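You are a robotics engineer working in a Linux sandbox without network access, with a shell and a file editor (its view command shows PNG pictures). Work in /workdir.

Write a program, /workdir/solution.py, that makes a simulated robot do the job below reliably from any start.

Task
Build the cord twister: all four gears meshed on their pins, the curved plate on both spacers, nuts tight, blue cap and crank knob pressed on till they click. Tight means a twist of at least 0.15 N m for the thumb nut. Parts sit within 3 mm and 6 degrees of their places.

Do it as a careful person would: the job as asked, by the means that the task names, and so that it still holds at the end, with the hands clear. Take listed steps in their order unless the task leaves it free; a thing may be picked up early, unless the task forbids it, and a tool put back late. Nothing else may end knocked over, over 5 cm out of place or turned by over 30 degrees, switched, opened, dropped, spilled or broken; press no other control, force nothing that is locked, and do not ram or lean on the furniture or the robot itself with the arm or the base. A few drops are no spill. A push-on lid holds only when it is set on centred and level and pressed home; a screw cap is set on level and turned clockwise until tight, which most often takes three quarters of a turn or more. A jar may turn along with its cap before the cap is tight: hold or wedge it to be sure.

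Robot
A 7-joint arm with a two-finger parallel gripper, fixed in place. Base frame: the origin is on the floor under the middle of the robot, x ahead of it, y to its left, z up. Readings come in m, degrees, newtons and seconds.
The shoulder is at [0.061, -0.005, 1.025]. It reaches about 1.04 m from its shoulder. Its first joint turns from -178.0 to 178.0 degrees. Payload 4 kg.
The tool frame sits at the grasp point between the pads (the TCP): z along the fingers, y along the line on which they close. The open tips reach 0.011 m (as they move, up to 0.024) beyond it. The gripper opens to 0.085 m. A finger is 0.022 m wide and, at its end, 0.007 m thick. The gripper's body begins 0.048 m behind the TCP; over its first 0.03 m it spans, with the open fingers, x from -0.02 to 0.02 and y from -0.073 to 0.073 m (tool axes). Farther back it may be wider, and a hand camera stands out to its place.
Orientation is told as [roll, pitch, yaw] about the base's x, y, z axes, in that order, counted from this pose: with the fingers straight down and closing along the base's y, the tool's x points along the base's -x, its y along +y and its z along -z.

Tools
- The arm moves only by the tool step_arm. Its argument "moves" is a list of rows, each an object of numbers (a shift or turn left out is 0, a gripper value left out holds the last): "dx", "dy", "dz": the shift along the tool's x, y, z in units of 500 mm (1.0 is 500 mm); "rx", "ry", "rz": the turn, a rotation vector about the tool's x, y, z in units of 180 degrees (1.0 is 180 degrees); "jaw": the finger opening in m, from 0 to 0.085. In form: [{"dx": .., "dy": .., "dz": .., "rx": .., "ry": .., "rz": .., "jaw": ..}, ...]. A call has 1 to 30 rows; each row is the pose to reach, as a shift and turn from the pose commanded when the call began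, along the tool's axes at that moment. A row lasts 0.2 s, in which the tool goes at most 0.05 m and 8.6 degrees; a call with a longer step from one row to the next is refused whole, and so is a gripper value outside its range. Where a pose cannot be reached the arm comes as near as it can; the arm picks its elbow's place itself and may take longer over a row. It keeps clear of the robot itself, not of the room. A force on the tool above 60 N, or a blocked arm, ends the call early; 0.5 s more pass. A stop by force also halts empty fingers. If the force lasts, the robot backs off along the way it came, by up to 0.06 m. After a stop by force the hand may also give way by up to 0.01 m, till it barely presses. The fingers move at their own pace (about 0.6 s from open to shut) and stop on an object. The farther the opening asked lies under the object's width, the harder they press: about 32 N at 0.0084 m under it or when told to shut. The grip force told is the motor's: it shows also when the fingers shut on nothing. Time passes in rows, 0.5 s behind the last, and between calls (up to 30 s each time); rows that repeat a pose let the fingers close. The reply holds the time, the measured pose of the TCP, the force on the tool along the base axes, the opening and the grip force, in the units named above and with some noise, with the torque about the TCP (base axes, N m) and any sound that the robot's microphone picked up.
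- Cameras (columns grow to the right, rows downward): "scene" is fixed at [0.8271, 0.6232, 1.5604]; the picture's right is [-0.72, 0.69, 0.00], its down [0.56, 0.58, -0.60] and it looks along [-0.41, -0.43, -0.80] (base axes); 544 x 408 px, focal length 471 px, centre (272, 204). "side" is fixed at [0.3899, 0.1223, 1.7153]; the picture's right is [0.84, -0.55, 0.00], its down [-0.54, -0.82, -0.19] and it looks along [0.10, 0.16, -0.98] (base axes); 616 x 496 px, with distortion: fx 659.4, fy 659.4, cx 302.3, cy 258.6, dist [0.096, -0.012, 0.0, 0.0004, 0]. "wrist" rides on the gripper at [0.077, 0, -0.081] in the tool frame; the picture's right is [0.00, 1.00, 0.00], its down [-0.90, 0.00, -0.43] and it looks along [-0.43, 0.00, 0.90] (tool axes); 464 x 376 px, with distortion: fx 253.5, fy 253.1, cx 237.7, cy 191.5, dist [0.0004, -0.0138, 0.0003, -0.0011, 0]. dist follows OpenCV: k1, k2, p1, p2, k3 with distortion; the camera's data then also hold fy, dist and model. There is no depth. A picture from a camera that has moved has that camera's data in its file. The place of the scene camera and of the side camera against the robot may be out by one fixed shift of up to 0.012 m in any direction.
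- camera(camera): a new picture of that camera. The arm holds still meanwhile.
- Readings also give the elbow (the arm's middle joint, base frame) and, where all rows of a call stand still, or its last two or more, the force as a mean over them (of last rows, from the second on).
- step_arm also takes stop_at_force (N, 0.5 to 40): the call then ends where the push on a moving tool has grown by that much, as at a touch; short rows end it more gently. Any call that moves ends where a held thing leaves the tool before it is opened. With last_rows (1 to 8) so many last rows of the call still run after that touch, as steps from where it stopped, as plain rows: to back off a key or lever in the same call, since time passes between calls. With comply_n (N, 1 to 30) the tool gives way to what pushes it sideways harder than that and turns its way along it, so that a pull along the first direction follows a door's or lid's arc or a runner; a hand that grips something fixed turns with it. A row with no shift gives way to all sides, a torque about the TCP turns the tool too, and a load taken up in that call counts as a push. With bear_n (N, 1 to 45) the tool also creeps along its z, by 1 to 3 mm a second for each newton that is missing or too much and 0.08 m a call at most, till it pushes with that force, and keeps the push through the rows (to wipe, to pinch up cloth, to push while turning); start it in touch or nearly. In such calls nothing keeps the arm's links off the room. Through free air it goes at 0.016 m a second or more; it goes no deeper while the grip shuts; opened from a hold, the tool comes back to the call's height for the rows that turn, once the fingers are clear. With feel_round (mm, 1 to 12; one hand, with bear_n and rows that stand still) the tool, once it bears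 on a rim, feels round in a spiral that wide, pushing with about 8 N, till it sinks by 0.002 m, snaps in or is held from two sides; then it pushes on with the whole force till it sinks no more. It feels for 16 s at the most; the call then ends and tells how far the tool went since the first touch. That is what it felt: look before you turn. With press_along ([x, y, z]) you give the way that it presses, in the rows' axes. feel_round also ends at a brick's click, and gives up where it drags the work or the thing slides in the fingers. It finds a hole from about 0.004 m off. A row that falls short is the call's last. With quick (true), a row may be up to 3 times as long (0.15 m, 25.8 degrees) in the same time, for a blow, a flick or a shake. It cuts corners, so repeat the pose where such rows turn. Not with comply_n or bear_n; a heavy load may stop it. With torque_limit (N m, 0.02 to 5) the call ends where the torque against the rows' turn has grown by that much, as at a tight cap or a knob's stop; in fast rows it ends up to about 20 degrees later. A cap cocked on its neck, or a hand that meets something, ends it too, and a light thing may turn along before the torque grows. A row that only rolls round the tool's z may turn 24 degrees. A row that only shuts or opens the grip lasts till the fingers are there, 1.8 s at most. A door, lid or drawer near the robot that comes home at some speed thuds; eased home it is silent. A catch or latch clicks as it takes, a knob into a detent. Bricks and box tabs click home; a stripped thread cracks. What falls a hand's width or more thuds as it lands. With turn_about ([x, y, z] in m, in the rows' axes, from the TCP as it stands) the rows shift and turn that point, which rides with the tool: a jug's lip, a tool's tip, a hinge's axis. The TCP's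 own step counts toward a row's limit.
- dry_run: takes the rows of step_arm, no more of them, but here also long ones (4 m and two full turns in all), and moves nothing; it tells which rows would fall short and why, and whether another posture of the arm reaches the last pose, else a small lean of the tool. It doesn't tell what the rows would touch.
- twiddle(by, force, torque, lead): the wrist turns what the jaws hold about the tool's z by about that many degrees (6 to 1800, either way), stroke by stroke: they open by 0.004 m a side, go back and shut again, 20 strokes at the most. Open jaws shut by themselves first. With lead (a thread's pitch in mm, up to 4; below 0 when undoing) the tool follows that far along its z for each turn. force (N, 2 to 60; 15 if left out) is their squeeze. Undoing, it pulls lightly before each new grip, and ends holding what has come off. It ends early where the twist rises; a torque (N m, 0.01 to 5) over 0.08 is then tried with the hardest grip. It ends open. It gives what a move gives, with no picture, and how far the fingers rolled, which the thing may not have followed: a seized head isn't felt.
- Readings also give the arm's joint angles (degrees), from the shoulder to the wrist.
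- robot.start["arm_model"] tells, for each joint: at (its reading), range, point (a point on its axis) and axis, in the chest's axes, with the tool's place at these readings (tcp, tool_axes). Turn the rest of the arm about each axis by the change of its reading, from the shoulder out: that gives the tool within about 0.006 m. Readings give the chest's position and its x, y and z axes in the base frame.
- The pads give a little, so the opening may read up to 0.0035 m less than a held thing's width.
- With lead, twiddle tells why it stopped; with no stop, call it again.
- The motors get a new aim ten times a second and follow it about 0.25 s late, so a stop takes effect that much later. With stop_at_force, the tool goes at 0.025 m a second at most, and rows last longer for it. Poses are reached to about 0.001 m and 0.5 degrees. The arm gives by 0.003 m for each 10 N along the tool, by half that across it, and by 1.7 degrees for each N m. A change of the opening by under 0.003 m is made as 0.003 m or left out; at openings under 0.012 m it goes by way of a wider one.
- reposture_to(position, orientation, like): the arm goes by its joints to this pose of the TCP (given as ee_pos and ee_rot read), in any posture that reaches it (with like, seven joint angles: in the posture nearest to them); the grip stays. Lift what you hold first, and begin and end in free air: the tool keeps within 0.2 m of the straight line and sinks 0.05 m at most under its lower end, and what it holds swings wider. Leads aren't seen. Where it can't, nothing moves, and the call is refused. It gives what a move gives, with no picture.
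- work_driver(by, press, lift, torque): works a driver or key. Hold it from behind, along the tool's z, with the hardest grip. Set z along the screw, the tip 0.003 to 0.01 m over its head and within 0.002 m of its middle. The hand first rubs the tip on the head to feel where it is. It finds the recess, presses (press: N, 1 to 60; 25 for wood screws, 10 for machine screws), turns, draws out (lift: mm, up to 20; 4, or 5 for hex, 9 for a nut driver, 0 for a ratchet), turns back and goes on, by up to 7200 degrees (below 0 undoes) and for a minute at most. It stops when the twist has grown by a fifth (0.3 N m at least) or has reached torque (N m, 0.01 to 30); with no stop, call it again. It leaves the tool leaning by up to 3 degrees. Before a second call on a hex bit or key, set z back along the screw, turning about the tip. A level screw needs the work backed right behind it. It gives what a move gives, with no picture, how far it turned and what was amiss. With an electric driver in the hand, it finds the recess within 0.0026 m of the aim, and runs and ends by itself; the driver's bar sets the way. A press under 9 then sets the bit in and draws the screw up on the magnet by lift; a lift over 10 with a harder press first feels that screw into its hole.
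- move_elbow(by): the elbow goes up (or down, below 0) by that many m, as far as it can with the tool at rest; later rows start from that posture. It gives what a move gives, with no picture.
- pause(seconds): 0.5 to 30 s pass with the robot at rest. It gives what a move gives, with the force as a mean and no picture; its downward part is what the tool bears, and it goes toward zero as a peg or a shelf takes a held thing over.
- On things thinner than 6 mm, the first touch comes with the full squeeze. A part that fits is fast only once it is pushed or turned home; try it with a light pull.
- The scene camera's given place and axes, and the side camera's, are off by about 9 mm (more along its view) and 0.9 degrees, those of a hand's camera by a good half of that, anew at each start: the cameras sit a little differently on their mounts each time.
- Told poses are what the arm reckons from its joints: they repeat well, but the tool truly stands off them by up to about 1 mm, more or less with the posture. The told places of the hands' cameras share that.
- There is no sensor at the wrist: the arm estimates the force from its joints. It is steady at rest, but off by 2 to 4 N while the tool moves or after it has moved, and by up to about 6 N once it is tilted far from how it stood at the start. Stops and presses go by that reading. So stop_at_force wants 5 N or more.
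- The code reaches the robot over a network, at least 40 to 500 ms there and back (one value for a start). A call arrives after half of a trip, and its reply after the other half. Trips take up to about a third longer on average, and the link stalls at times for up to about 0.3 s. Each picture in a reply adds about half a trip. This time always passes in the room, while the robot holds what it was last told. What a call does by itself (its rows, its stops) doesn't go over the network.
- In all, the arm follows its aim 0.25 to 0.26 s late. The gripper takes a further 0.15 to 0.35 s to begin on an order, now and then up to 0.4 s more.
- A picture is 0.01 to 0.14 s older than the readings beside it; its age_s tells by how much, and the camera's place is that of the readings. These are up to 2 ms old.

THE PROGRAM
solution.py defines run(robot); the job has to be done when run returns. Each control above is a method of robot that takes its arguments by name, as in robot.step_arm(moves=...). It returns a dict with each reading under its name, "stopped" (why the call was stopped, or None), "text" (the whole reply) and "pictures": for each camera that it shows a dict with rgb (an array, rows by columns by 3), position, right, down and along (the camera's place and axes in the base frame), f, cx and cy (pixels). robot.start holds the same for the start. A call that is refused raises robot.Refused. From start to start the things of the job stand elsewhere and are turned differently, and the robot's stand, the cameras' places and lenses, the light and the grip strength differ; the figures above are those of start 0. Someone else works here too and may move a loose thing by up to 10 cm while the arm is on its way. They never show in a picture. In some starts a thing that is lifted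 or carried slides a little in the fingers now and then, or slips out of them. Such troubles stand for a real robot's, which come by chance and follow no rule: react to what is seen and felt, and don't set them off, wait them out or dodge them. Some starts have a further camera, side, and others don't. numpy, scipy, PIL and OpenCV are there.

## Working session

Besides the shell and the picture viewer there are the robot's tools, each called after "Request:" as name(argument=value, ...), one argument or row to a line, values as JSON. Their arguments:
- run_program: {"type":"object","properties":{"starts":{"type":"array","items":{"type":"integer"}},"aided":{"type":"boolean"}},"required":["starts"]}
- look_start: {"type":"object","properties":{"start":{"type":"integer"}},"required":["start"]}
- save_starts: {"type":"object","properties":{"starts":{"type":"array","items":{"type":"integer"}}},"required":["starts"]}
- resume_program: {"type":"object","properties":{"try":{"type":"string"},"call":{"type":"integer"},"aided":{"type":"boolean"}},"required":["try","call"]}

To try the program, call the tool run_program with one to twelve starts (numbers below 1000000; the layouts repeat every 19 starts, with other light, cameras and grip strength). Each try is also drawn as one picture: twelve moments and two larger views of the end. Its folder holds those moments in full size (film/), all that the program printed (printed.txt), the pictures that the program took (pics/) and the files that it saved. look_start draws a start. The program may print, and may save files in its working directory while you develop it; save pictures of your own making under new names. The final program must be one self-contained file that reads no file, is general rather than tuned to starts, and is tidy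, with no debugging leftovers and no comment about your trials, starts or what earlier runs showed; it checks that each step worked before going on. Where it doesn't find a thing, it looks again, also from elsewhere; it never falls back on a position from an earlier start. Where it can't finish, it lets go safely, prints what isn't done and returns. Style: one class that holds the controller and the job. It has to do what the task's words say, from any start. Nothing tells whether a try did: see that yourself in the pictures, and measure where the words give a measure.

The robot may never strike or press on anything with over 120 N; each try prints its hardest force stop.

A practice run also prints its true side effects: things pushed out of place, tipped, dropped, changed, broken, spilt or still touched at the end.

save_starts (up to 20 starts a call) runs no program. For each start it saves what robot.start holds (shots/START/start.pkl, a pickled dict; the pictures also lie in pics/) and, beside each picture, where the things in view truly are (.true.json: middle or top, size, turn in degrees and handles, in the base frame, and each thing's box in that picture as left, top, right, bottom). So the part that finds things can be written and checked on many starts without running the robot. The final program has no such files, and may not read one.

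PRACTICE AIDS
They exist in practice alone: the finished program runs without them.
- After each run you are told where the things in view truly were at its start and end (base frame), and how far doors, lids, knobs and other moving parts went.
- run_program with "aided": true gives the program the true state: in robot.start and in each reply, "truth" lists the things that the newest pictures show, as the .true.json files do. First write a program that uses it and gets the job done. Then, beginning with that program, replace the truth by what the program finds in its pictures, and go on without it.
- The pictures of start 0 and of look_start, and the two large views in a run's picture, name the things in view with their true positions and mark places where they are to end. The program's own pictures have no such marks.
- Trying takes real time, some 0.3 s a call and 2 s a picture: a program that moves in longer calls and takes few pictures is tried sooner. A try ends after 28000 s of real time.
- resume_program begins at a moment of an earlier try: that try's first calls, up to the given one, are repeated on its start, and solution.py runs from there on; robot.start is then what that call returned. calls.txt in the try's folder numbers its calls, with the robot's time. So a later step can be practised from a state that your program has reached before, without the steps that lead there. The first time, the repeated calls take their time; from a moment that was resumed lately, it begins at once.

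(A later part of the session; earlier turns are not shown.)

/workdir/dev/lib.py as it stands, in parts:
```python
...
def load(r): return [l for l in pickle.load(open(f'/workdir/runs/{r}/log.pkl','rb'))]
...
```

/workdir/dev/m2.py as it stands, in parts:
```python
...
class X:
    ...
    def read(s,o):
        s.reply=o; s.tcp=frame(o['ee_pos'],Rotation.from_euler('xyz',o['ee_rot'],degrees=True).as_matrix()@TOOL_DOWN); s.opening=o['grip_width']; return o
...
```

```bash
cd /workdir && cat dev/m2.py; cat tr.py
```

```text
import os,time,pickle
class X:
    def __init__(s,robot):
        s.robot=robot; s.mount=MOUNT; s.offsets=[]; s.shoulder=np.array([.06,0,1.025]); s.read(robot.start); s.log=[]; s.t0=time.time(); s.fitted=[]
    def read(s,o):
        s.reply=o; s.tcp=frame(o['ee_pos'],Rotation.from_euler('xyz',o['ee_rot'],degrees=True).as_matrix()@TOOL_DOWN); s.opening=o['grip_width']; return o
    def say(s,tag,*a):
        o=s.reply
        print(tag,*a,'| t%.0f r%.0f'%(o['t'],time.time()-s.t0),'z%.1f'%(o['ee_pos'][2]*1000-781),'F',o['force'],'T',o['ft_torque'][2],'w%.1f'%(o['grip_width']*1000),o['gripper_force'],'|',' / '.join(l[:90] for l in o['text'].split('\n') if l.split(':')[0] not in ('t','ee_pos','ee_rot','force','ft_torque','grip_width','gripper_force','joint angles','elbow','chest position','chest axes','mean force') and not l.startswith('joints allow')))
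    def follow(s,poses,jaw=None,**kw):
        while poses:
            now,poses=poses[:20],poses[20:]
            rows=[row(inverse(s.tcp)@p) for p in now]
            if jaw is not None: rows[0]['jaw']=jaw
            o=s.read(s.robot.step_arm(moves=rows,**kw))
            if o['stopped']: s.say('STOP'); break
    def go(s,*goals,stride=.045,hold=0,**kw):
        P=[s.tcp]
        for g in goals: P+=route(P[-1],g,s.shoulder,stride)
        s.follow(P[1:]+[P[-1]]*hold,**kw)
    def by(s,*d,**kw): s.follow([shifted(s.tcp,np.array(k)*MM) for k in d],**kw)
    def jaw(s,w): s.follow([s.tcp],jaw=w)
    def place(s,v):
        v.hand=shifted(v.told@inverse(MOUNT),-np.median(s.offsets,0)); v.pose=v.hand@s.mount
        v.cover=np.where(finger_mask(v,s.mount,v.opening,2),0,9).astype(np.float32); v.white=np.float32([170,170,172]); return v
    def look(s,tag=''):
        o=s.robot.camera(camera='wrist'); pic=o['pictures']['wrist']; v=make_view(pic); v.opening=s.opening; s.truth=o.get('truth')
        s.offsets.append((v.told@inverse(MOUNT))[:3,3]-s.tcp[:3,3]); s.place(v)
        s.log.append(dict(tag=tag,pic=pic,tcp=s.tcp,w=s.opening,truth=s.truth,mount=s.mount,hand=v.hand,base=getattr(s,'base',None),q=s.reply['joint angles'])); return v
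    def tr(s,n): return [(np.round((apply(inverse(s.base),t['centre']))*1000).tolist(),t.get('yaw'),t.get('tilt')) for t in s.truth if n in t['name'] and np.linalg.norm(np.array(t['centre'])-s.base[:3,3])<.1]
    def calibrate(s,b):
        B0=frame([*b['centre'][:2],.781],turn([0,0,b['yaw']])); az=heading(B0[:3,3]-s.shoulder); s.easy=az+180; V=[]
        for dy,lean,h in((-70,10,.10),(0,0,.17),(70,10,.10)):
            R=tool_axes(az+180+dy,lean); P=frame(B0[:3,3]+[0,0,h]-R[:,0]*[1,1,0]*.02,R)
            if not V: s.read(s.robot.reposture_to(position=P[:3,3].tolist(),orientation=Rotation.from_matrix(R@TOOL_DOWN).as_euler('xyz',degrees=True).tolist(),like=[az,45,0,70,0,65,dy]))
            else: s.go(P)
            V.append(s.look('cal'))
        for v in V: s.place(v)
        lay=lambda S:lambda x:[(v,S,inverse(v.hand@nudged(MOUNT,x[:6]))@nudged(B0,x[6:])) for v in V]
        sg=[5,5,5,.7,.7,.7,3,3,.5,.1,.1,2]
        x,sh=fit_edges(lay(BASE_SLAB),np.zeros(12),sg,reaches=(16,14,12,10,8,6,5,4,3,2))
        x,sh=fit_edges(lay(BASE_SOLIDS),x,sg,reaches=(3,2,2,1.5,1.5),prior=np.zeros(12))
        s.mount=nudged(MOUNT,x[:6]); s.base=nudged(B0,x[6:]); s.say('cal',x,sh)
    def refit(s,v,held=None):
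        parts=[Record(kind=k,pose=s.base@p) for k,p in s.fitted]+([held] if held else [])
        c=covered(v,parts); ents=[(c,BASE_SOLIDS,np.eye(4))]+[(covered(v,[q for q in parts if q is not parts[i]]),k.rough,p) for i,(k,p) in enumerate(s.fitted)]
        x,sh=fit_edges(lambda x:[(w,S,inverse(v.pose)@nudged(s.base,x)@p) for w,S,p in ents],np.zeros(6),[1.5,1.5,.3,.1,.1,1],reaches=(5,3.5,2.5,2,1.5,1.5))
        s.base=nudged(s.base,x); return x,sh
    def over(s,P,jaw=None,H=.89):
        up=lambda Q:frame([*Q[:2,3],max(H,Q[2,3])],Q[:3,:3])
        s.go(up(s.tcp),up(P),P,jaw=jaw,hold=1)
    def pick(s,K,pose,G,extra=.012):
        s.K=K; s.over(shifted(pose@G,.06*UP),K.width+extra); v=s.look('pre')
        p2,sc=refine_pose([v],K,pose,sigma=(2,2,.3,1,1,5) if tilt_of(pose)<5 else (.3,2,2,3,1,.1),solids=K.rough); d=(p2[:3,3]-pose[:3,3])*1000
        pose=p2 if K in (PLATE,KNOB,RED_GEAR) else frame(p2[:3,3],pose[:3,:3]); s.go(shifted(pose@G,.008*UP),stride=.03); s.go(pose@G,hold=1); s.jaw(0.)
        s.hold=inverse(s.tcp)@pose; s.say('grip '+K.name,'%.2f'%sc,d,(s.hold@G)[:3,3]*1000); s.by((0,0,15))
    def put(s,seat,top,push=0):
        K=s.K; T=lambda h:shifted(s.base@seat,h*MM*UP)@inverse(s.hold); top-=seat[2,3]/MM
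        s.over(T(top+8)); v=s.look('hover')
        p,sc=refine_pose([v],K,v.hand@s.hold,sigma=(.5,.5,.4,1.5,1.5,2),solids=K.rough); h=inverse(v.hand)@p; dh=(h[:3,3]-s.hold[:3,3])*1000; dr=turn_vector(h@inverse(s.hold))
        s.hold=h; x,sh=s.refit(v,Record(kind=K,pose=p)); s.say('hover','held %.2f'%sc,dh,dr,'base',x,sh)
        err=lambda:apply(inverse(s.base@seat),(s.tcp@s.hold)[:3,3])*1000
        s.go(T(top+2),hold=1); s.say(' +2',err()); s.go(T(top-2.5),hold=1); s.say(' -2.5',err(),top-2.5); s.look('in'); print('   truth',s.tr(K.name[-5:]))
        s.T,s.err=T,err
    def sink(s,h,step=.004):
        for k in range(3):
            z=s.err()[2]; s.go(s.T(h),stride=step,hold=1,stop_at_force=6); s.say(' sink',h,s.err())
            if s.err()[2]<h+1.5: return
            a=np.arange(1,17); z=s.tcp[2,3]
            s.by(*[(min(1.2,.12*i)*np.cos(i*.9),min(1.2,.12*i)*np.sin(i*.9),-2) for i in a],(0,0,-2)); s.say(' wiggle',s.err())
    def leave(s,seat):
        s.jaw(s.opening+.008); s.say('open'); s.by((0,0,15),(0,0,45)); s.look('after'); print('   truth',s.tr(s.K.name[-5:])); s.fitted.append((s.K,seat))
def G_(psi,tipz,w,lean=0,at=(0,0),depth=None):
    R=tool_axes(psi,lean)
    if depth is None: return frame([*at,tipz*MM+tip_reach(w)],R)
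    return frame(np.array([*at,tipz*MM])-R[:,2]*(tip_reach(w)-depth*MM),R)
def run(robot):
    np.set_printoptions(precision=1,suppress=True,linewidth=200)
    n=int(os.getcwd().split('start')[-1])//19; a=X(robot)
    T=[{'name':'base','centre':[0.529,0.31,0.788],'yaw':-45}]; a.calibrate(T[0])
    seat=lambda xy,z,yaw=0: frame([xy[0]*MM,xy[1]*MM,z*MM],turn([0,0,yaw])); by=-45; e=a.easy
    try:
      if n==0:
        R=tool_axes(e); P=frame(apply(a.base,[.06,-.045,0])+UP*.0241,R); a.over(shifted(P,.006*UP),0.); a.go(shifted(P,.002*UP),hold=1); a.say('start'); c=(a.tcp[2,3]-P[2,3])*1000
        for d in (-1,-1,-1,-1,-1,-2,-3,0,3,2,2,2,2):
            c+=d; a.by((0,0,d),(0,0,d),(0,0,d)); a.say('press cmd %.1f'%c,'at %.1f'%((a.tcp[2,3]-P[2,3])*1000),a.reply['text'].split('mean force')[1][:24])
        a.by((0,0,10)); p0=a.tcp[:3,3].copy(); c=np.zeros(3)
        for d in [(.5,0,0)]*3+[(-.5,0,0)]*3+[(0,.5,0)]*3+[(0,-.5,0)]*3+[(0,0,-3),(0,0,3)]:
            c+=d; a.by(d,d); print('free',c,(a.tcp[:3,3]-p0)*1000)
        c=np.zeros(3); a.go(shifted(P,.002*UP)); a.by((0,0,-7),(0,0,-7),stop_at_force=20); a.say('saf'); a.by((0,0,0),(0,0,0)); a.say('still'); a.jaw(.02); a.say('jaw')
        a.by((0,0,40),(0,0,80),(0,0,120)); P=frame(a.tcp[:3,3],R)
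        for goal in (shifted(P,[0,.1,0]),shifted(P,[.3,.3,-.1]),frame(P[:3,3],tool_axes(e+180,70))):
            t=time.time(); o=robot.dry_run(moves=[row(inverse(a.tcp)@shifted(P,.01*UP)),row(inverse(a.tcp)@goal)]); print('dry',round(time.time()-t,2),{k:v for k,v in o.items() if k not in('pictures',)})
        for dy,lean in((0,60),(0,90),(60,90),(90,60),(90,-30),(-90,60),(-135,45),(0,-30),(0,0)):
            g=frame(P[:3,3],tool_axes(e+dy,lean)); a.go(g); a.say('lean',dy,lean,a.reply['joint angles'],(a.tcp[:3,3]-g[:3,3])*1000,turn_vector(inverse(g)@a.tcp))
        a.robot.camera(camera='scene')
      if n==1:
        red=seat(AXLE,.4,-90); a.pick(RED_GEAR,frame([.446,.433,.759],turn([0,0,135])),G_(e-45-135,12,.022)); a.put(red,37); a.sink(0,.008); a.leave(red)
        cs=seat(AXLE,29,e-by); a.pick(CAP,frame([.288,.492,.75],turn([0,0,e])),G_(0,1.5,.019)); a.put(cs,37)
        for h in (4,3,2,1,0,-1,-2,-3):
            a.by((0,0,-1.5),(0,0,-1.5)); a.say(' cap',a.err())
            if 'click' in a.reply['text']: break
        a.leave(cs); a.jaw(0.); P=frame(apply(a.base,[0,-.012,.044+.0241]),a.tcp[:3,:3]); a.go(shifted(P,.007*UP)); a.go(shifted(P,-.015*UP),stride=.002,stop_at_force=30); a.say('cap top press',(a.tcp[2,3]-P[2,3])*1000); a.by((0,0,30)); a.jaw(.04)
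        c=np.array([.342,.366,.767]); a.over(frame(c+[0,0,.09],tool_axes(e))); V=[a.look('knob')]; a.by((-25,-20,0),(-50,-40,0)); V.append(a.look('knob'))
        kp,sc=best_pose(V,KNOB,c,(.014,.014,.003),(90,)); ax=heading(kp[:3,2]); print('knob',sc,kp[:3,3],ax,tilt_of(kp),e)
        kp=frame(kp[:3,3],turn([0,0,ax])@turn([0,90,0])); lean=45
        y=ax; 
        W=frame(apply(kp,[0,0,.046]),tool_axes(y,lean)); W=shifted(W,-W[:3,2]*(.024-.005)+W[:3,0]*.006); G=inverse(kp)@W; print(G)
        a.pick(KNOB,kp,G,.02); a.by((0,0,40),(0,0,80))
        hole=apply(red,CRANK_HOLE*MM)/MM; best=min(range(0,360,10),key=lambda q:abs(attitude(a.base@seat(hole,1.4,q)@G,a.shoulder)[2]-e-10))
        ks=seat(hole,1.4,best); print(attitude(a.base@ks@G,a.shoulder)); a.put(ks,10.4)
        for h in range(12):
            a.by((0,0,-1.5),(0,0,-1.5)); a.say(' knob',a.err())
            if 'click' in a.reply['text'] or a.reply['force'][2]>18: break
        a.leave(ks); P=frame(apply(a.base,[hole[0]*MM,hole[1]*MM,.0616+.0241]),tool_axes(e)); a.over(shifted(P,.012*UP),0.,H=.92); a.go(shifted(P,-.015*UP),stride=.002,stop_at_force=30); a.say('knob top press',(a.tcp[2,3]-P[2,3])*1000); a.by((0,0,30)); a.jaw(.06); a.look('end'); print(a.tr('knob'),a.tr('cap'),a.tr('red'))
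      if n>=2:
        for c,i in (([.564,.095,.75],0),([.57,.192,.759],1)):
            ss=seat(STUDS[i],0,e-by); a.pick(SPACER,frame(c,turn([0,0,225])),G_(0,3,.017)); a.put(ss,30); a.sink(0); a.leave(ss)
        P=turn([0,0,-135]); org=np.array([.687,.186,.767])-P@[0,(67.9-17.1)/2000,0]; ps=seat(AXLE,14)
        a.pick(PLATE,frame(org,P),G_(-90+90,-1,.030,at=(0,.0528))); a.put(ps,30); a.sink(0); a.leave(ps)
        ns=seat(STUDS[0],20,e-by); a.pick(NUT,frame([.598,.062,.75],turn([0,0,225])),G_(0,4,.026),.008); a.put(ns,30)
        for h in range(4):
            a.by((0,0,-1.2),(0,0,-1.2)); a.say(' nut',a.err())
            if a.reply['force'][2]>6: break
        a.jaw(.036); a.look('nut free'); print(a.tr('nut'))
        C=lambda yaw,z:frame(apply(a.base,[*(STUDS[0]*MM),0])+UP*(z*MM+tip_reach(.026)),tool_axes(e+yaw))
        if n==2:
            a.go(C(0,27.5),hold=1)
            for k in range(4):
                a.read(robot.twiddle(by=1800,force=15,torque=.25,lead=1.0)); a.say('twiddle'); v=a.look('tw'); print(a.tr('nut'),a.tr('base'),a.refit(v)[0])
                if a.reply['stopped'] or 'strokes: 6' not in a.reply['text']: break
        else:
            a.go(C(0,26.5),hold=1); a.jaw(.030); R=a.tcp[:3,:3]
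            for dy in (2.0,2.5,3.0):
                loop=[(9,0),(9,dy),(0,dy),(-9,dy),(-9,0),(-9,-dy),(0,-dy),(9,-dy),(9,0),(0,0)]
                a.by(*[R@[-x,y,0] for x,y in loop]); a.say('roll',dy); v=a.look('roll'); print(a.tr('nut'),a.tr('base'),a.refit(v)[0])
            a.jaw(.036); z=27.5
            for k in range(9):
                for q in (.5,1):
                    y0=attitude(a.tcp,a.shoulder)[2]-e; ys=np.linspace(y0,y0+(150-y0)*q,9)[1:]; a.follow([C(y,z) for y in ys]+[C(ys[-1],z)],quick=True)
                a.say(' back',a.reply['joint angles'],(a.tcp[:3,3]-C(150,z)[:3,3])*1000); a.jaw(0.)
                for half in (0,1):
                    rows=[dict(rz=18.5*i/180) for i in range(1,9)]
                    a.read(robot.step_arm(moves=rows,torque_limit=.2)); a.say(' turn',(a.tcp[:3,3]-C(150,z)[:3,3])*1000)
                    if a.reply['stopped']: break
                if a.reply['stopped']: break
                a.jaw(.036); z-=.8; v=a.look('stroke'); print(a.tr('nut'),a.tr('base'))
            v=a.look('tight'); print(a.tr('nut'),a.tr('base'),a.refit(v)[0])
            for k in range(2):
                a.read(robot.step_arm(moves=[dict(rz=2*i/180) for i in range(1,11)],torque_limit=.15,bear_n=10)); a.say(' bear'); v=a.look('tight'); print(a.tr('nut'),a.tr('base'),a.refit(v)[0])
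        a.jaw(.04); a.by((0,0,40))
    finally:
        pickle.dump(a.log,open('log.pkl','wb'))
import json,glob,pickle,sys
for s in map(int,sys.argv[1:]):
    d=pickle.load(open(f'shots/{s}/start.pkl','rb'))
    print('==',s,d['ee_pos'],list(d['pictures']))
    seen={}
    for c in ['scene','side','wrist']:
        try: t=json.load(open(f'shots/{s}/pics/000_{c}.true.json'))
        except: continue
        for th in t['things']:
            seen.setdefault((th['name'],tuple(th.get('centre',[]))),[th,[]])[1].append(c[:2])
    for (n,c),(th,cs) in sorted(seen.items()):
        print(' ',n[:11],*c,'y',th.get('yaw'),'t',th.get('tilt'), {k:v for k,v in th.items() if k not in('name','centre','size','yaw','tilt','foot_top_z','box')} or '', th.get('size') if 'yaw' not in th or 'felt' in n else '')
```

```bash
cd /workdir && cat dev/sheet.py && ls runs/ && ls runs/008_start114 && export OMP_NUM_THREADS=1 && cat > dev/u1.py <<'E'
exec(open('/workdir/dev/lib.py').read())
L=load(sys.argv[1])
ims=[np.asarray(l['pic']['rgb']).astype(np.uint8) for l in L if 'pic' in l]
H,W=ims[0].shape[:2]
while len(ims)%5: ims.append(np.zeros_like(ims[0]))
im=np.vstack([np.hstack(ims[i:i+5]) for i in range(0,len(ims),5)])
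cv2.imwrite('/workdir/v/a.png',cv2.resize(im,None,fx=.85,fy=.85,interpolation=cv2.INTER_AREA)[:,:,::-1])
print(L[0].keys()); print(L[5]['truth'][:3]); print(L[0]['pic'].keys())
E
python3 dev/u1.py 008_start114
```

```text
import sys,pickle,cv2,numpy as np
def sheet(ims,out,cols=3,sc=1.0,labels=None):
    r=[]
    for i,im in enumerate(ims):
        im=cv2.resize(im,None,fx=sc,fy=sc,interpolation=cv2.INTER_CUBIC).copy()
        if labels: cv2.putText(im,str(labels[i]),(4,16),0,0.5,(255,255,0),1)
        r.append(im)
    h=max(i.shape[0] for i in r); w=max(i.shape[1] for i in r)
    r=[np.pad(i,((0,h-i.shape[0]),(0,w-i.shape[1]),(0,0))) for i in r]
    while len(r)%cols: r.append(r[0]*0)
    cv2.imwrite(out,np.vstack([np.hstack(r[i:i+cols]) for i in range(0,len(r),cols)])[...,::-1])
if __name__=='__main__':
    L=pickle.load(open(sys.argv[1]+'/log.pkl','rb'))
    a,b=int(sys.argv[2]),int(sys.argv[3]); cols=int(sys.argv[4]); sc=float(sys.argv[5])
    sheet([l['pic']['rgb'] for l in L[a:b]],'v/s.png',cols,sc,[f"{a+i} {l['tag']}" for i,l in enumerate(L[a:b])])
002_start1
003_start0
004_start0
005_start1
005_start13
005_start15
005_start17
005_start18
005_start5
006_start12
007_start12
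007_start31
007_start50
007_start69
008_start114
008_start115
008_start116
008_start118
008_start119
008_start120
008_start122
008_start123
008_start124
008_start127
008_start129
008_start131
calls.txt
film
film.png
log.pkl
pics
printed.txt
solution.py
dict_keys(['tag', 'pic', 'tcp', 'w', 'truth', 'mount', 'hand', 'base', 'q'])
[{'name': 'twister base', 'centre': [0.525, 0.383, 0.788], 'size': [0.16, 0.124, 0.059], 'yaw': -45.0, 'tilt': 0, 'foot_top_z': [0.759, 0.818]}, {'name': 'big red gear', 'centre': [0.443, 0.601, 0.773], 'size': [0.077, 0.077, 0.028], 'yaw': -62.0, 'tilt': 0, 'foot_top_z': [0.759, 0.787]}, {'name': 'white hook gear', 'centre': [0.614, 0.304, 0.782], 'size': [0.035, 0.034, 0.046], 'yaw': 165.0, 'tilt': 0, 'foot_top_z': [0.759, 0.805]}]
dict_keys(['position', 'right', 'down', 'along', 'f', 'cx', 'cy', 'fy', 'dist', 'model', 'age_s', 'rgb'])
```

View /workdir/v/a.png

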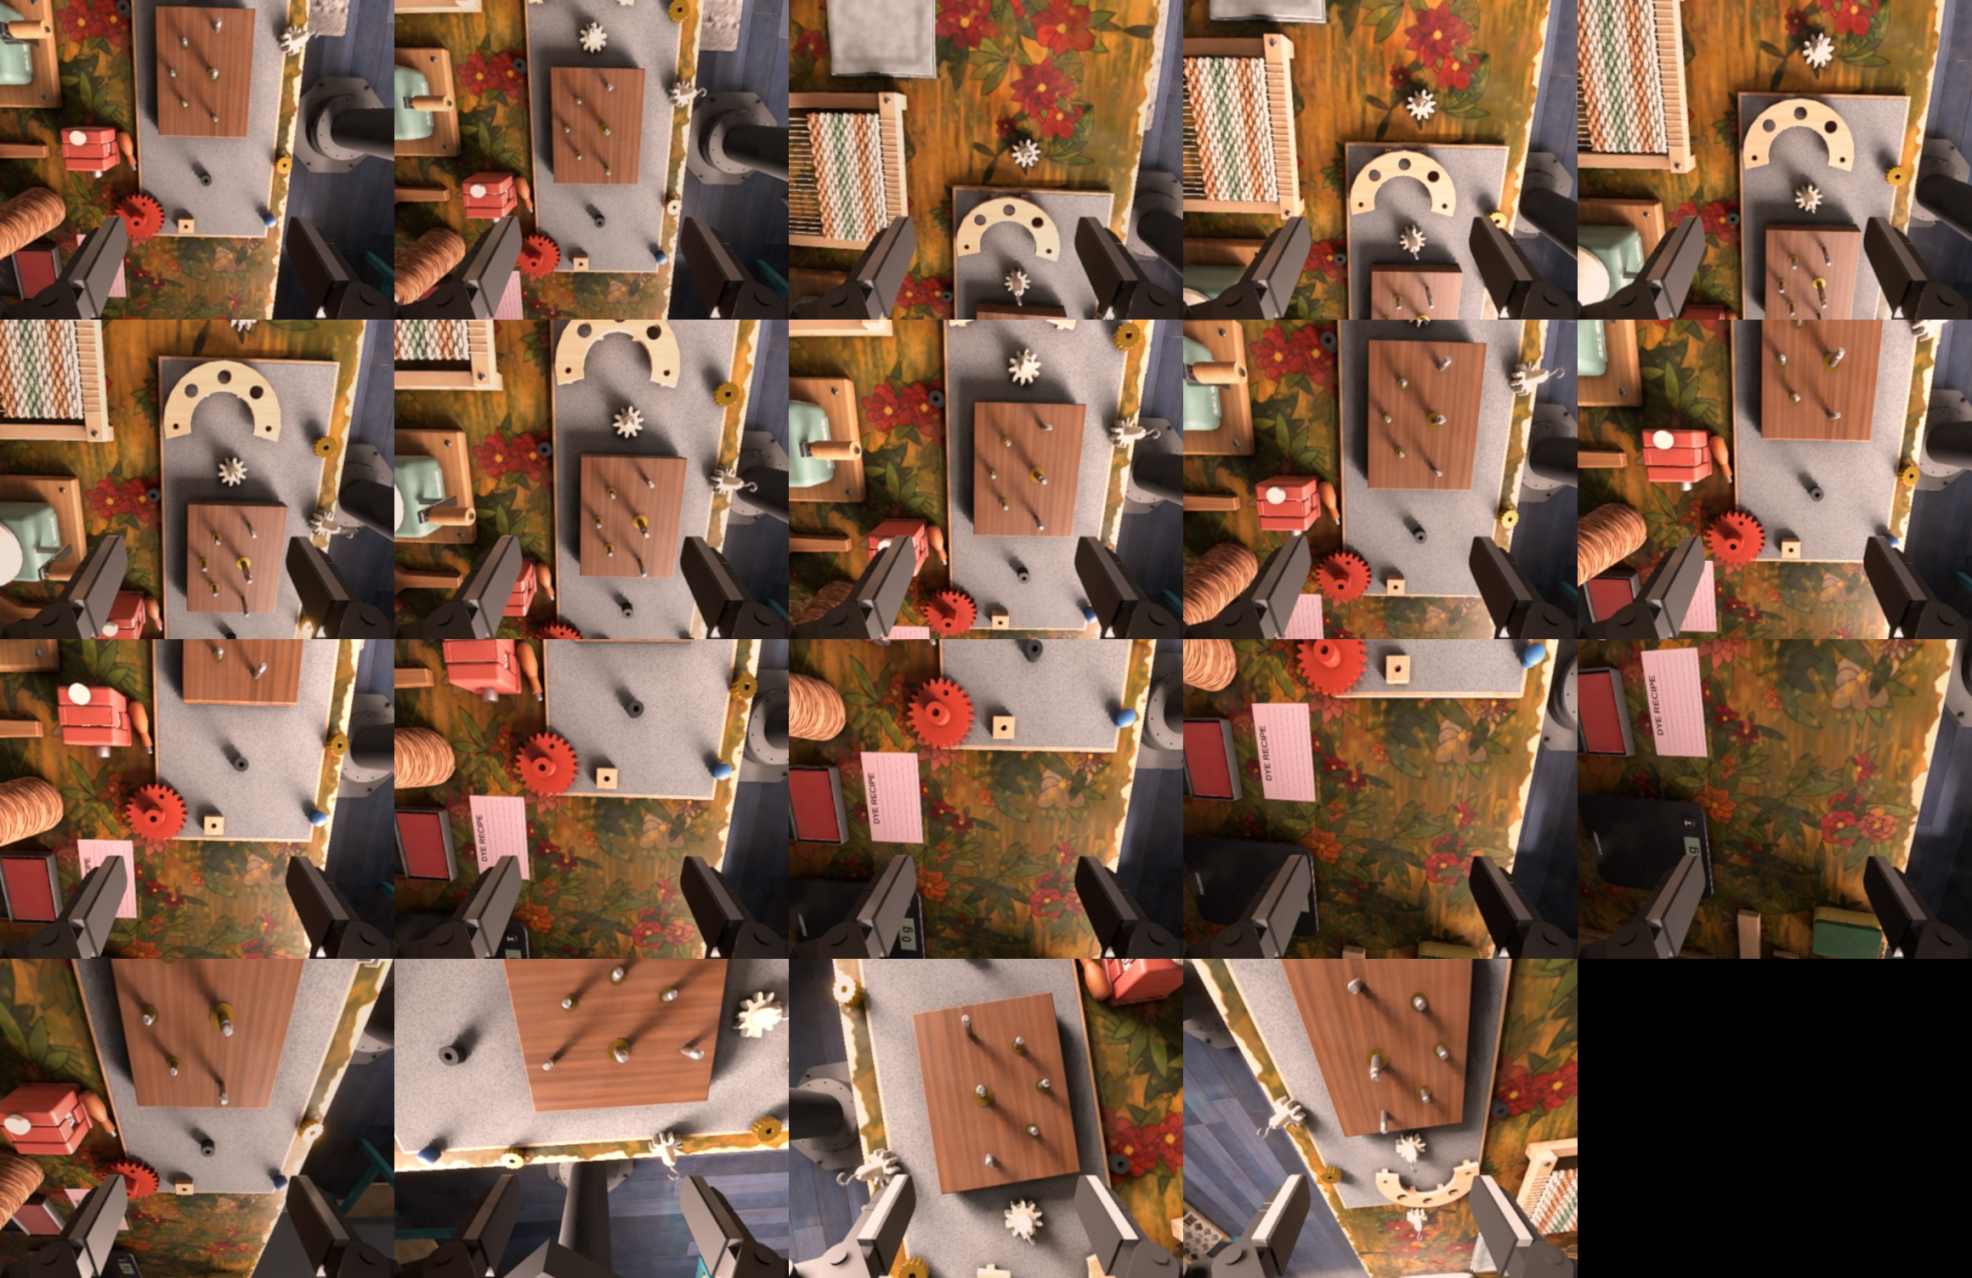

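View /workdir/start0/pics/000_scene.png

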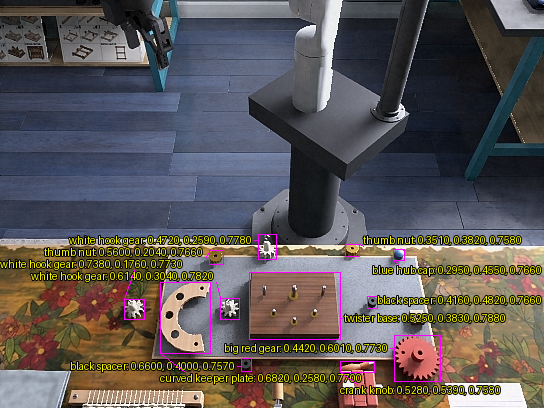

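Request:
run_program(
  starts=[117,121,125,126,128,130,132],
  aided=true,
)

```text
start 117: the program ran to its end; ended at 47 s after 38 calls; force stops 0; side effects: none; picture: runs/009_start117/film.png
truly, at the start (base frame, m): twister base middle [0.601, 0.303, 0.788], turned -44.0 degrees; big red gear middle [0.482, 0.562, 0.77], turned -162.0 degrees; white hook gear middle [0.504, 0.245, 0.782], turned -73.0 degrees; white hook gear middle [0.685, 0.21, 0.782], turned -44.0 degrees; white hook gear middle [0.593, 0.172, 0.782], turned 98.0 degrees; black spacer middle [0.712, 0.322, 0.766], turned 162.0 degrees; black spacer middle [0.438, 0.464, 0.766], turned -49.0 degrees; curved keeper plate middle [0.76, 0.179, 0.77], turned -134.0 degrees; thumb nut middle [0.672, 0.362, 0.766], turned -120.0 degrees; thumb nut middle [0.667, 0.093, 0.766], turned -31.0 degrees; blue hub cap middle [0.617, 0.411, 0.766], turned -166.0 degrees; crank knob middle [0.372, 0.488, 0.758], turned -67.0 degrees; grey felt board middle [0.596, 0.298, 0.76], turned -44.0 degrees; counter key middle [0.649, 0.482, 0.807], slid to -0.0 (shut 0.0, open 0.005); number wheel middle [0.631, 0.495, 0.777], turned to -0.0 degrees (shut 0.0, open 360.0)
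truly, at the end (base frame, m): twister base middle [0.601, 0.303, 0.788], turned -44.0 degrees; big red gear middle [0.482, 0.562, 0.77], turned -162.0 degrees; white hook gear middle [0.504, 0.245, 0.782], turned -73.0 degrees; white hook gear middle [0.685, 0.21, 0.782], turned -44.0 degrees; white hook gear middle [0.593, 0.172, 0.782], turned 98.0 degrees; black spacer middle [0.712, 0.322, 0.766], turned 162.0 degrees; black spacer middle [0.438, 0.464, 0.766], turned -49.0 degrees; curved keeper plate middle [0.76, 0.179, 0.77], turned -134.0 degrees; thumb nut middle [0.672, 0.362, 0.766], turned -120.0 degrees; thumb nut middle [0.667, 0.093, 0.766], turned -31.0 degrees; blue hub cap middle [0.617, 0.411, 0.766], turned -166.0 degrees; crank knob middle [0.372, 0.488, 0.758], turned -67.0 degrees; grey felt board middle [0.596, 0.298, 0.76], turned -44.0 degrees; winder crank middle [0.747, 0.421, 0.837], turned to 0.0 degrees (shut 0.0, open 360.0); counter key middle [0.649, 0.482, 0.807], slid to -0.0 (shut 0.0, open 0.005); number wheel middle [0.631, 0.495, 0.777], turned to -0.0 degrees (shut 0.0, open 360.0)
truly, parts that move: counter key slides from 0 (shut) to 5 (open) mm: -0 at the start, -0 to -0 on the way, -0 at the end; number wheel turns from 0 (shut) to 360 (open) degrees: -0 at the start, -0 to -0 on the way, -0 at the end; winder crank turns from 0 (shut) to 360 (open) degrees: 0 at the start, 0 to 0 on the way, 0 at the end; winder spindle turns from 0 (shut) to 360 (open) degrees: 0 at the start, 0 to 0 on the way, 0 at the end; kitchen scale tare button slides from 0 (shut) to 2 (open) mm: -0 at the start, -0 to -0 on the way, -0 at the end
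level 0.7518 [37.1, 43.0, 1.2, 54.3, 10.5, 80.9, -81.9] [[ 36.7  43.    0.   54.3  11.4  81.  -82.6]] | t14 r15 z208.1 F [-1.5, -0.3, 0.6] T 0.08 w85.1 0.0 | 
end [17.6, 54.6, -32.5, 56.1, 36.9, 82.6, 54.6] | t46 r56 z112.3 F [0.0, 0.1, -0.7] T 0.09 w85.1 0.1 |

start 121: the program ran to its end; ended at 54 s after 38 calls; force stops 0; side effects: none; picture: runs/009_start121/film.png
truly, at the start (base frame, m): twister base middle [0.505, 0.321, 0.787], turned -134.0 degrees; big red gear middle [0.408, 0.457, 0.773], turned 63.0 degrees; white hook gear middle [0.689, 0.301, 0.782], turned -45.0 degrees; white hook gear middle [0.589, 0.203, 0.782], turned -4.0 degrees; white hook gear middle [0.748, 0.112, 0.773], turned 88.0 degrees; black spacer middle [0.616, 0.444, 0.757], turned -24.0 degrees; black spacer middle [0.387, 0.363, 0.766], turned 65.0 degrees; curved keeper plate middle [0.718, 0.223, 0.77], turned -135.0 degrees; thumb nut middle [0.689, 0.07, 0.757], turned 89.0 degrees; thumb nut middle [0.641, 0.387, 0.766], turned 57.0 degrees; blue hub cap middle [0.407, 0.606, 0.757], turned 98.0 degrees; crank knob middle [0.281, 0.463, 0.759], turned 178.0 degrees
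truly, at the end (base frame, m): twister base middle [0.505, 0.321, 0.787], turned -134.0 degrees; big red gear middle [0.408, 0.457, 0.773], turned 63.0 degrees; white hook gear middle [0.689, 0.301, 0.782], turned -45.0 degrees; white hook gear middle [0.589, 0.203, 0.782], turned -4.0 degrees; white hook gear middle [0.748, 0.112, 0.773], turned 88.0 degrees; black spacer middle [0.616, 0.444, 0.757], turned -24.0 degrees; black spacer middle [0.387, 0.363, 0.766], turned 65.0 degrees; curved keeper plate middle [0.718, 0.223, 0.77], turned -135.0 degrees; thumb nut middle [0.689, 0.07, 0.757], turned 89.0 degrees; thumb nut middle [0.641, 0.387, 0.766], turned 57.0 degrees; blue hub cap middle [0.407, 0.606, 0.757], turned 98.0 degrees; crank knob middle [0.281, 0.463, 0.759], turned 178.0 degrees; grey felt board middle [0.555, 0.343, 0.76], turned -45.0 degrees; winder crank middle [0.711, 0.457, 0.837], turned to 0.0 degrees (shut 0.0, open 360.0); counter key middle [0.614, 0.518, 0.807], slid to -0.0 (shut 0.0, open 0.005); number wheel middle [0.595, 0.53, 0.777], turned to -0.0 degrees (shut 0.0, open 360.0)
truly, parts that move: counter key slides from 0 (shut) to 5 (open) mm: -0 at the start, -0 to -0 on the way, -0 at the end; number wheel turns from 0 (shut) to 360 (open) degrees: -0 at the start, -0 to -0 on the way, -0 at the end; winder crank turns from 0 (shut) to 360 (open) degrees: 0 at the start, 0 to 0 on the way, 0 at the end; winder spindle turns from 0 (shut) to 360 (open) degrees: 0 at the start, 0 to 0 on the way, 0 at the end; kitchen scale tare button slides from 0 (shut) to 2 (open) mm: -0 at the start, -0 to -0 on the way, -0 at the end
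level 0.7506 [42.6, 41.5, 1.6, 57.0, 10.6, 80.5, -87.3] [[ 42.   41.5   0.   57.1  11.7  80.5 -88.1]] | t14 r19 z208.8 F [-1.9, 2.5, 0.6] T -0.11 w85.1 0.0 | 
end [19.9, 53.2, -37.0, 61.7, 40.4, 80.2, 56.2] | t53 r65 z111.3 F [-1.5, -0.4, 0.3] T -0.09 w85.1 0.2 |

start 125: the program ran to its end; ended at 52 s after 38 calls; force stops 0; side effects: none; picture: runs/009_start125/film.png
truly, at the start (base frame, m): twister base middle [0.603, 0.34, 0.788], turned -134.0 degrees; big red gear middle [0.328, 0.464, 0.764], turned -61.0 degrees; white hook gear middle [0.725, 0.265, 0.782], turned -45.0 degrees; white hook gear middle [0.626, 0.166, 0.782], turned -112.0 degrees; white hook gear middle [0.694, 0.104, 0.782], turned 46.0 degrees; black spacer middle [0.517, 0.508, 0.766], turned -143.0 degrees; black spacer middle [0.493, 0.401, 0.766], turned 56.0 degrees; curved keeper plate middle [0.753, 0.188, 0.77], turned -135.0 degrees; thumb nut middle [0.516, 0.218, 0.758], turned 102.0 degrees; thumb nut middle [0.786, 0.081, 0.757], turned -79.0 degrees; blue hub cap middle [0.441, 0.347, 0.766], turned -127.0 degrees; crank knob middle [0.423, 0.445, 0.767], turned 35.0 degrees; grey felt board middle [0.59, 0.308, 0.76], turned -45.0 degrees
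truly, at the end (base frame, m): twister base middle [0.603, 0.34, 0.788], turned -134.0 degrees; big red gear middle [0.328, 0.464, 0.764], turned -61.0 degrees; white hook gear middle [0.725, 0.265, 0.782], turned -45.0 degrees; white hook gear middle [0.626, 0.166, 0.782], turned -112.0 degrees; white hook gear middle [0.694, 0.104, 0.782], turned 46.0 degrees; black spacer middle [0.517, 0.508, 0.766], turned -143.0 degrees; black spacer middle [0.493, 0.401, 0.766], turned 56.0 degrees; curved keeper plate middle [0.753, 0.188, 0.77], turned -135.0 degrees; thumb nut middle [0.516, 0.218, 0.758], turned 102.0 degrees; thumb nut middle [0.786, 0.081, 0.757], turned -79.0 degrees; blue hub cap middle [0.441, 0.347, 0.766], turned -127.0 degrees; crank knob middle [0.423, 0.445, 0.767], turned 35.0 degrees; grey felt board middle [0.59, 0.308, 0.76], turned -45.0 degrees; winder crank middle [0.746, 0.422, 0.837], turned to 0.0 degrees (shut 0.0, open 360.0); counter key middle [0.649, 0.483, 0.807], slid to -0.0 (shut 0.0, open 0.005); number wheel middle [0.63, 0.495, 0.777], turned to -0.0 degrees (shut 0.0, open 360.0)
truly, parts that move: counter key slides from 0 (shut) to 5 (open) mm: -0 at the start, -0 to -0 on the way, -0 at the end; number wheel turns from 0 (shut) to 360 (open) degrees: -0 at the start, -0 to -0 on the way, -0 at the end; winder crank turns from 0 (shut) to 360 (open) degrees: 0 at the start, 0 to 0 on the way, 0 at the end; yellow weft row slides from 0 (shut) to 90 (open) mm: 60 at the start, 60 to 60 on the way, 60 at the end; winder spindle turns from 0 (shut) to 360 (open) degrees: 0 at the start, 0 to 0 on the way, 0 at the end; kitchen scale tare button slides from 0 (shut) to 2 (open) mm: -0 at the start, -0 to -0 on the way, -0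 at the end
level 0.7507 [38.1, 43.8, 1.2, 52.7, 10.8, 81.6, -82.9] [[ 37.7  43.8   0.   52.8  11.8  81.7 -83.5]] | t15 r16 z208.9 F [-0.6, 1.7, -0.4] T 0.05 w85.1 0.2 | 
end [18.6, 55.9, -34.1, 54.5, 38.6, 83.7, 55.3] | t52 r60 z110.3 F [1.1, 0.7, -0.5] T 0.03 w85.1 0.1 |

start 126: the program ran to its end; ended at 41 s after 38 calls; force stops 0; side effects: none; picture: runs/009_start126/film.png
truly, at the start (base frame, m): twister base middle [0.529, 0.311, 0.788], turned -45.0 degrees; big red gear middle [0.446, 0.433, 0.773], turned 135.0 degrees; white hook gear middle [0.676, 0.301, 0.782], turned -122.0 degrees; white hook gear middle [0.395, 0.343, 0.782], turned -25.0 degrees; white hook gear middle [0.744, 0.105, 0.773], turned 51.0 degrees; black spacer middle [0.564, 0.095, 0.757], turned 117.0 degrees; black spacer middle [0.57, 0.193, 0.766], turned -169.0 degrees; curved keeper plate middle [0.687, 0.186, 0.77], turned -135.0 degrees; thumb nut middle [0.598, 0.062, 0.757], turned -140.0 degrees; thumb nut middle [0.477, 0.183, 0.757], turned 172.0 degrees; blue hub cap middle [0.288, 0.493, 0.757], turned -53.0 degrees; crank knob middle [0.342, 0.366, 0.767], turned 129.0 degrees; grey felt board middle [0.524, 0.306, 0.76], turned -45.0 degrees
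truly, at the end (base frame, m): twister base middle [0.529, 0.311, 0.788], turned -45.0 degrees; big red gear middle [0.446, 0.433, 0.773], turned 135.0 degrees; white hook gear middle [0.676, 0.301, 0.782], turned -122.0 degrees; white hook gear middle [0.395, 0.343, 0.782], turned -25.0 degrees; white hook gear middle [0.744, 0.105, 0.773], turned 51.0 degrees; black spacer middle [0.564, 0.095, 0.757], turned 117.0 degrees; black spacer middle [0.57, 0.193, 0.766], turned -169.0 degrees; curved keeper plate middle [0.687, 0.186, 0.77], turned -135.0 degrees; thumb nut middle [0.598, 0.062, 0.757], turned -140.0 degrees; thumb nut middle [0.477, 0.183, 0.757], turned 172.0 degrees; blue hub cap middle [0.288, 0.493, 0.757], turned -53.0 degrees; crank knob middle [0.342, 0.366, 0.767], turned 129.0 degrees; grey felt board middle [0.524, 0.306, 0.76], turned -45.0 degrees; winder crank middle [0.676, 0.422, 0.837], turned to 0.0 degrees (shut 0.0, open 360.0); counter key middle [0.578, 0.482, 0.807], slid to -0.0 (shut 0.0, open 0.005); number wheel middle [0.56, 0.495, 0.777], turned to -0.0 degrees (shut 0.0, open 360.0)
truly, parts that move: counter key slides from 0 (shut) to 5 (open) mm: -0 at the start, -0 to -0 on the way, -0 at the end; number wheel turns from 0 (shut) to 360 (open) degrees: -0 at the start, -0 to -0 on the way, -0 at the end; winder crank turns from 0 (shut) to 360 (open) degrees: 0 at the start, 0 to 0 on the way, 0 at the end; winder spindle turns from 0 (shut) to 360 (open) degrees: 0 at the start, 0 to 0 on the way, 0 at the end; kitchen scale tare button slides from 0 (shut) to 2 (open) mm: -0 at the start, -0 to -0 on the way, -0 at the end
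level 0.7541 [43.4, 34.5, -0.1, 70.0, 12.3, 75.4, -90.8] [[ 43.6  34.6   0.   70.   12.2  75.4 -90.9]] | t16 r18 z208.6 F [0.5, -1.0, 0.1] T 0.16 w85.3 0.0 | 
end [17.1, 47.0, -38.0, 75.0, 39.5, 74.6, 52.6] | t41 r57 z114.3 F [-0.9, -2.3, 0.1] T -0.03 w85.3 0.0 |

start 128: the program ran to its end; ended at 52 s after 38 calls; force stops 0; side effects: none; picture: runs/009_start128/film.png
truly, at the start (base frame, m): twister base middle [0.592, 0.328, 0.788], turned -46.0 degrees; big red gear middle [0.464, 0.433, 0.773], turned -100.0 degrees; white hook gear middle [0.732, 0.057, 0.773], turned 19.0 degrees; white hook gear middle [0.84, 0.134, 0.773], turned 91.0 degrees; white hook gear middle [0.664, 0.415, 0.778], turned -4.0 degrees; black spacer middle [0.3, 0.432, 0.757], turned 80.0 degrees; black spacer middle [0.49, 0.29, 0.766], turned -145.0 degrees; curved keeper plate middle [0.748, 0.201, 0.77], turned -136.0 degrees; thumb nut middle [0.673, 0.247, 0.766], turned -2.0 degrees; thumb nut middle [0.662, 0.137, 0.766], turned 85.0 degrees; blue hub cap middle [0.517, 0.538, 0.766], turned 158.0 degrees; crank knob middle [0.339, 0.477, 0.758], turned 71.0 degrees; grey felt board middle [0.587, 0.324, 0.76], turned -46.0 degrees; counter key middle [0.649, 0.483, 0.807], slid to -0.0 (shut 0.0, open 0.005); winder crank middle [0.746, 0.422, 0.837], turned to 0.0 degrees (shut 0.0, open 360.0)
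truly, at the end (base frame, m): twister base middle [0.592, 0.328, 0.788], turned -46.0 degrees; big red gear middle [0.464, 0.433, 0.773], turned -100.0 degrees; white hook gear middle [0.732, 0.057, 0.773], turned 19.0 degrees; white hook gear middle [0.84, 0.134, 0.773], turned 91.0 degrees; white hook gear middle [0.664, 0.415, 0.778], turned -4.0 degrees; black spacer middle [0.3, 0.432, 0.757], turned 80.0 degrees; black spacer middle [0.49, 0.29, 0.766], turned -145.0 degrees; curved keeper plate middle [0.748, 0.201, 0.77], turned -136.0 degrees; thumb nut middle [0.673, 0.247, 0.766], turned -2.0 degrees; thumb nut middle [0.662, 0.137, 0.766], turned 85.0 degrees; blue hub cap middle [0.517, 0.538, 0.766], turned 158.0 degrees; crank knob middle [0.339, 0.477, 0.758], turned 71.0 degrees; grey felt board middle [0.587, 0.324, 0.76], turned -46.0 degrees; winder crank middle [0.746, 0.422, 0.837], turned to 0.0 degrees (shut 0.0, open 360.0); counter key middle [0.649, 0.483, 0.807], slid to -0.0 (shut 0.0, open 0.005); number wheel middle [0.63, 0.495, 0.777], turned to -0.0 degrees (shut 0.0, open 360.0)
truly, parts that move: counter key slides from 0 (shut) to 5 (open) mm: -0 at the start, -0 to -0 on the way, -0 at the end; winder crank turns from 0 (shut) to 360 (open) degrees: 0 at the start, 0 to 0 on the way, 0 at the end; number wheel turns from 0 (shut) to 360 (open) degrees: -0 at the start, -0 to -0 on the way, -0 at the end; winder spindle turns from 0 (shut) to 360 (open) degrees: 0 at the start, 0 to 0 on the way, 0 at the end; kitchen scale tare button slides from 0 (shut) to 2 (open) mm: -0 at the start, -0 to -0 on the way, -0 at the end
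level 0.7487 [41.4, 44.8, 1.7, 50.7, 10.6, 83.5, -85.4] [[ 40.9  44.8   0.   50.7  11.8  83.6 -86.1]] | t17 r15 z209.4 F [0.5, 0.9, -0.7] T 0.04 w85.1 0.0 | 
end [20.9, 55.7, -34.9, 55.5, 39.7, 82.5, 57.1] | t52 r61 z108.8 F [1.6, 0.2, 0.0] T -0.02 w85.1 0.0 |

start 130: the program ran to its end; ended at 49 s after 38 calls; force stops 0; side effects: none; picture: runs/009_start130/film.png
truly, at the start (base frame, m): twister base middle [0.489, 0.419, 0.788], turned -45.0 degrees; big red gear middle [0.193, 0.555, 0.764], turned -100.0 degrees; white hook gear middle [0.62, 0.12, 0.773], turned -79.0 degrees; white hook gear middle [0.313, 0.465, 0.782], turned 18.0 degrees; white hook gear middle [0.44, 0.284, 0.777], turned 132.0 degrees; black spacer middle [0.425, 0.571, 0.766], turned 113.0 degrees; black spacer middle [0.575, 0.457, 0.766], turned 3.0 degrees; curved keeper plate middle [0.647, 0.293, 0.77], turned -135.0 degrees; thumb nut middle [0.735, 0.246, 0.757], turned 75.0 degrees; thumb nut middle [0.59, 0.198, 0.766], turned -45.0 degrees; blue hub cap middle [0.535, 0.497, 0.766], turned -124.0 degrees; crank knob middle [0.482, 0.576, 0.762], turned 9.0 degrees; grey felt board middle [0.484, 0.414, 0.76], turned -45.0 degrees; counter key middle [0.543, 0.588, 0.807], slid to -0.0 (shut 0.0, open 0.005)
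truly, at the end (base frame, m): twister base middle [0.489, 0.419, 0.788], turned -45.0 degrees; big red gear middle [0.193, 0.555, 0.764], turned -100.0 degrees; white hook gear middle [0.62, 0.12, 0.773], turned -79.0 degrees; white hook gear middle [0.313, 0.465, 0.782], turned 18.0 degrees; white hook gear middle [0.44, 0.284, 0.777], turned 132.0 degrees; black spacer middle [0.425, 0.571, 0.766], turned 113.0 degrees; black spacer middle [0.575, 0.457, 0.766], turned 3.0 degrees; curved keeper plate middle [0.647, 0.293, 0.77], turned -135.0 degrees; thumb nut middle [0.735, 0.246, 0.757], turned 75.0 degrees; thumb nut middle [0.59, 0.198, 0.766], turned -45.0 degrees; blue hub cap middle [0.535, 0.497, 0.766], turned -124.0 degrees; crank knob middle [0.482, 0.576, 0.762], turned 9.0 degrees; grey felt board middle [0.484, 0.414, 0.76], turned -45.0 degrees; winder crank middle [0.641, 0.527, 0.837], turned to 0.0 degrees (shut 0.0, open 360.0); counter key middle [0.543, 0.588, 0.807], slid to -0.0 (shut 0.0, open 0.005); number wheel middle [0.525, 0.601, 0.777], turned to 0.0 degrees (shut 0.0, open 360.0)
truly, parts that move: counter key slides from 0 (shut) to 5 (open) mm: -0 at the start, -0 to -0 on the way, -0 at the end; number wheel turns from 0 (shut) to 360 (open) degrees: 0 at the start, 0 to 0 on the way, 0 at the end; winder crank turns from 0 (shut) to 360 (open) degrees: 0 at the start, 0 to 0 on the way, 0 at the end; yellow weft row slides from 0 (shut) to 90 (open) mm: 60 at the start, 60 to 60 on the way, 60 at the end; winder spindle turns from 0 (shut) to 360 (open) degrees: 0 at the start, 0 to 0 on the way, 0 at the end; kitchen scale tare button slides from 0 (shut) to 2 (open) mm: -0 at the start, -0 to -0 on the way, -0 at the end
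level 0.7443 [52.8, 40.8, 1.2, 58.3, 11.1, 82.3, -97.5] [[ 52.3  40.8   0.   58.3  11.8  82.4 -98.2]] | t15 r15 z209.5 F [-0.4, -0.2, -2.0] T 0.04 w85.1 0.0 | 
end [26.1, 52.6, -42.9, 68.4, 45.6, 77.3, 61.1] | t49 r59 z103.9 F [0.1, -1.5, -0.2] T 0.0 w85.1 0.0 |

start 132: the program ran to its end; ended at 48 s after 38 calls; force stops 0; side effects: none; picture: runs/009_start132/film.png
truly, at the start (base frame, m): twister base middle [0.528, 0.313, 0.788], turned -44.0 degrees; big red gear middle [0.451, 0.485, 0.773], turned -41.0 degrees; white hook gear middle [0.657, 0.346, 0.778], turned 142.0 degrees; white hook gear middle [0.46, 0.233, 0.782], turned 67.0 degrees; white hook gear middle [0.52, 0.146, 0.778], turned 154.0 degrees; black spacer middle [0.351, 0.373, 0.766], turned -43.0 degrees; black spacer middle [0.267, 0.452, 0.757], turned -15.0 degrees; curved keeper plate middle [0.688, 0.19, 0.77], turned -134.0 degrees; thumb nut middle [0.617, 0.381, 0.762], turned -45.0 degrees; thumb nut middle [0.424, 0.283, 0.766], turned -75.0 degrees; blue hub cap middle [0.298, 0.548, 0.757], turned -33.0 degrees; crank knob middle [0.43, 0.659, 0.759], turned -99.0 degrees; grey felt board middle [0.523, 0.308, 0.76], turned -44.0 degrees; counter key middle [0.578, 0.482, 0.807], slid to -0.0 (shut 0.0, open 0.005); winder crank middle [0.676, 0.422, 0.837], turned to 0.0 degrees (shut 0.0, open 360.0); number wheel middle [0.56, 0.495, 0.777], turned to -0.0 degrees (shut 0.0, open 360.0)
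truly, at the end (base frame, m): twister base middle [0.528, 0.313, 0.788], turned -44.0 degrees; big red gear middle [0.451, 0.485, 0.773], turned -41.0 degrees; white hook gear middle [0.657, 0.346, 0.778], turned 142.0 degrees; white hook gear middle [0.46, 0.233, 0.782], turned 67.0 degrees; white hook gear middle [0.52, 0.146, 0.778], turned 154.0 degrees; black spacer middle [0.351, 0.373, 0.766], turned -43.0 degrees; black spacer middle [0.267, 0.452, 0.757], turned -15.0 degrees; curved keeper plate middle [0.688, 0.19, 0.77], turned -134.0 degrees; thumb nut middle [0.617, 0.381, 0.762], turned -45.0 degrees; thumb nut middle [0.424, 0.283, 0.766], turned -75.0 degrees; blue hub cap middle [0.298, 0.548, 0.757], turned -33.0 degrees; crank knob middle [0.43, 0.659, 0.759], turned -99.0 degrees; grey felt board middle [0.523, 0.308, 0.76], turned -44.0 degrees; winder crank middle [0.676, 0.422, 0.837], turned to 0.0 degrees (shut 0.0, open 360.0); counter key middle [0.578, 0.482, 0.807], slid to -0.0 (shut 0.0, open 0.005); number wheel middle [0.56, 0.495, 0.777], turned to -0.0 degrees (shut 0.0, open 360.0)
truly, parts that move: counter key slides from 0 (shut) to 5 (open) mm: -0 at the start, -0 to -0 on the way, -0 at the end; winder crank turns from 0 (shut) to 360 (open) degrees: 0 at the start, 0 to 0 on the way, 0 at the end; number wheel turns from 0 (shut) to 360 (open) degrees: -0 at the start, -0 to -0 on the way, -0 at the end; yellow weft row slides from 0 (shut) to 90 (open) mm: 60 at the start, 60 to 60 on the way, 60 at the end; winder spindle turns from 0 (shut) to 360 (open) degrees: 0 at the start, 0 to 0 on the way, 0 at the end; kitchen scale tare button slides from 0 (shut) to 2 (open) mm: -0 at the start, -0 to -0 on the way, -0 at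 the end
level 0.7492 [43.6, 35.6, 2.1, 68.0, 10.6, 75.9, -88.7] [[ 42.6  35.6   0.   68.   11.8  76.  -89.7]] | t16 r19 z208.6 F [-0.5, 0.8, 0.8] T -0.07 w85.2 0.1 | 
end [16.9, 48.8, -37.9, 72.4, 39.6, 75.6, 52.6] | t48 r60 z108.3 F [0.1, -0.3, 0.7] T 0.03 w85.2 0.0 |
```

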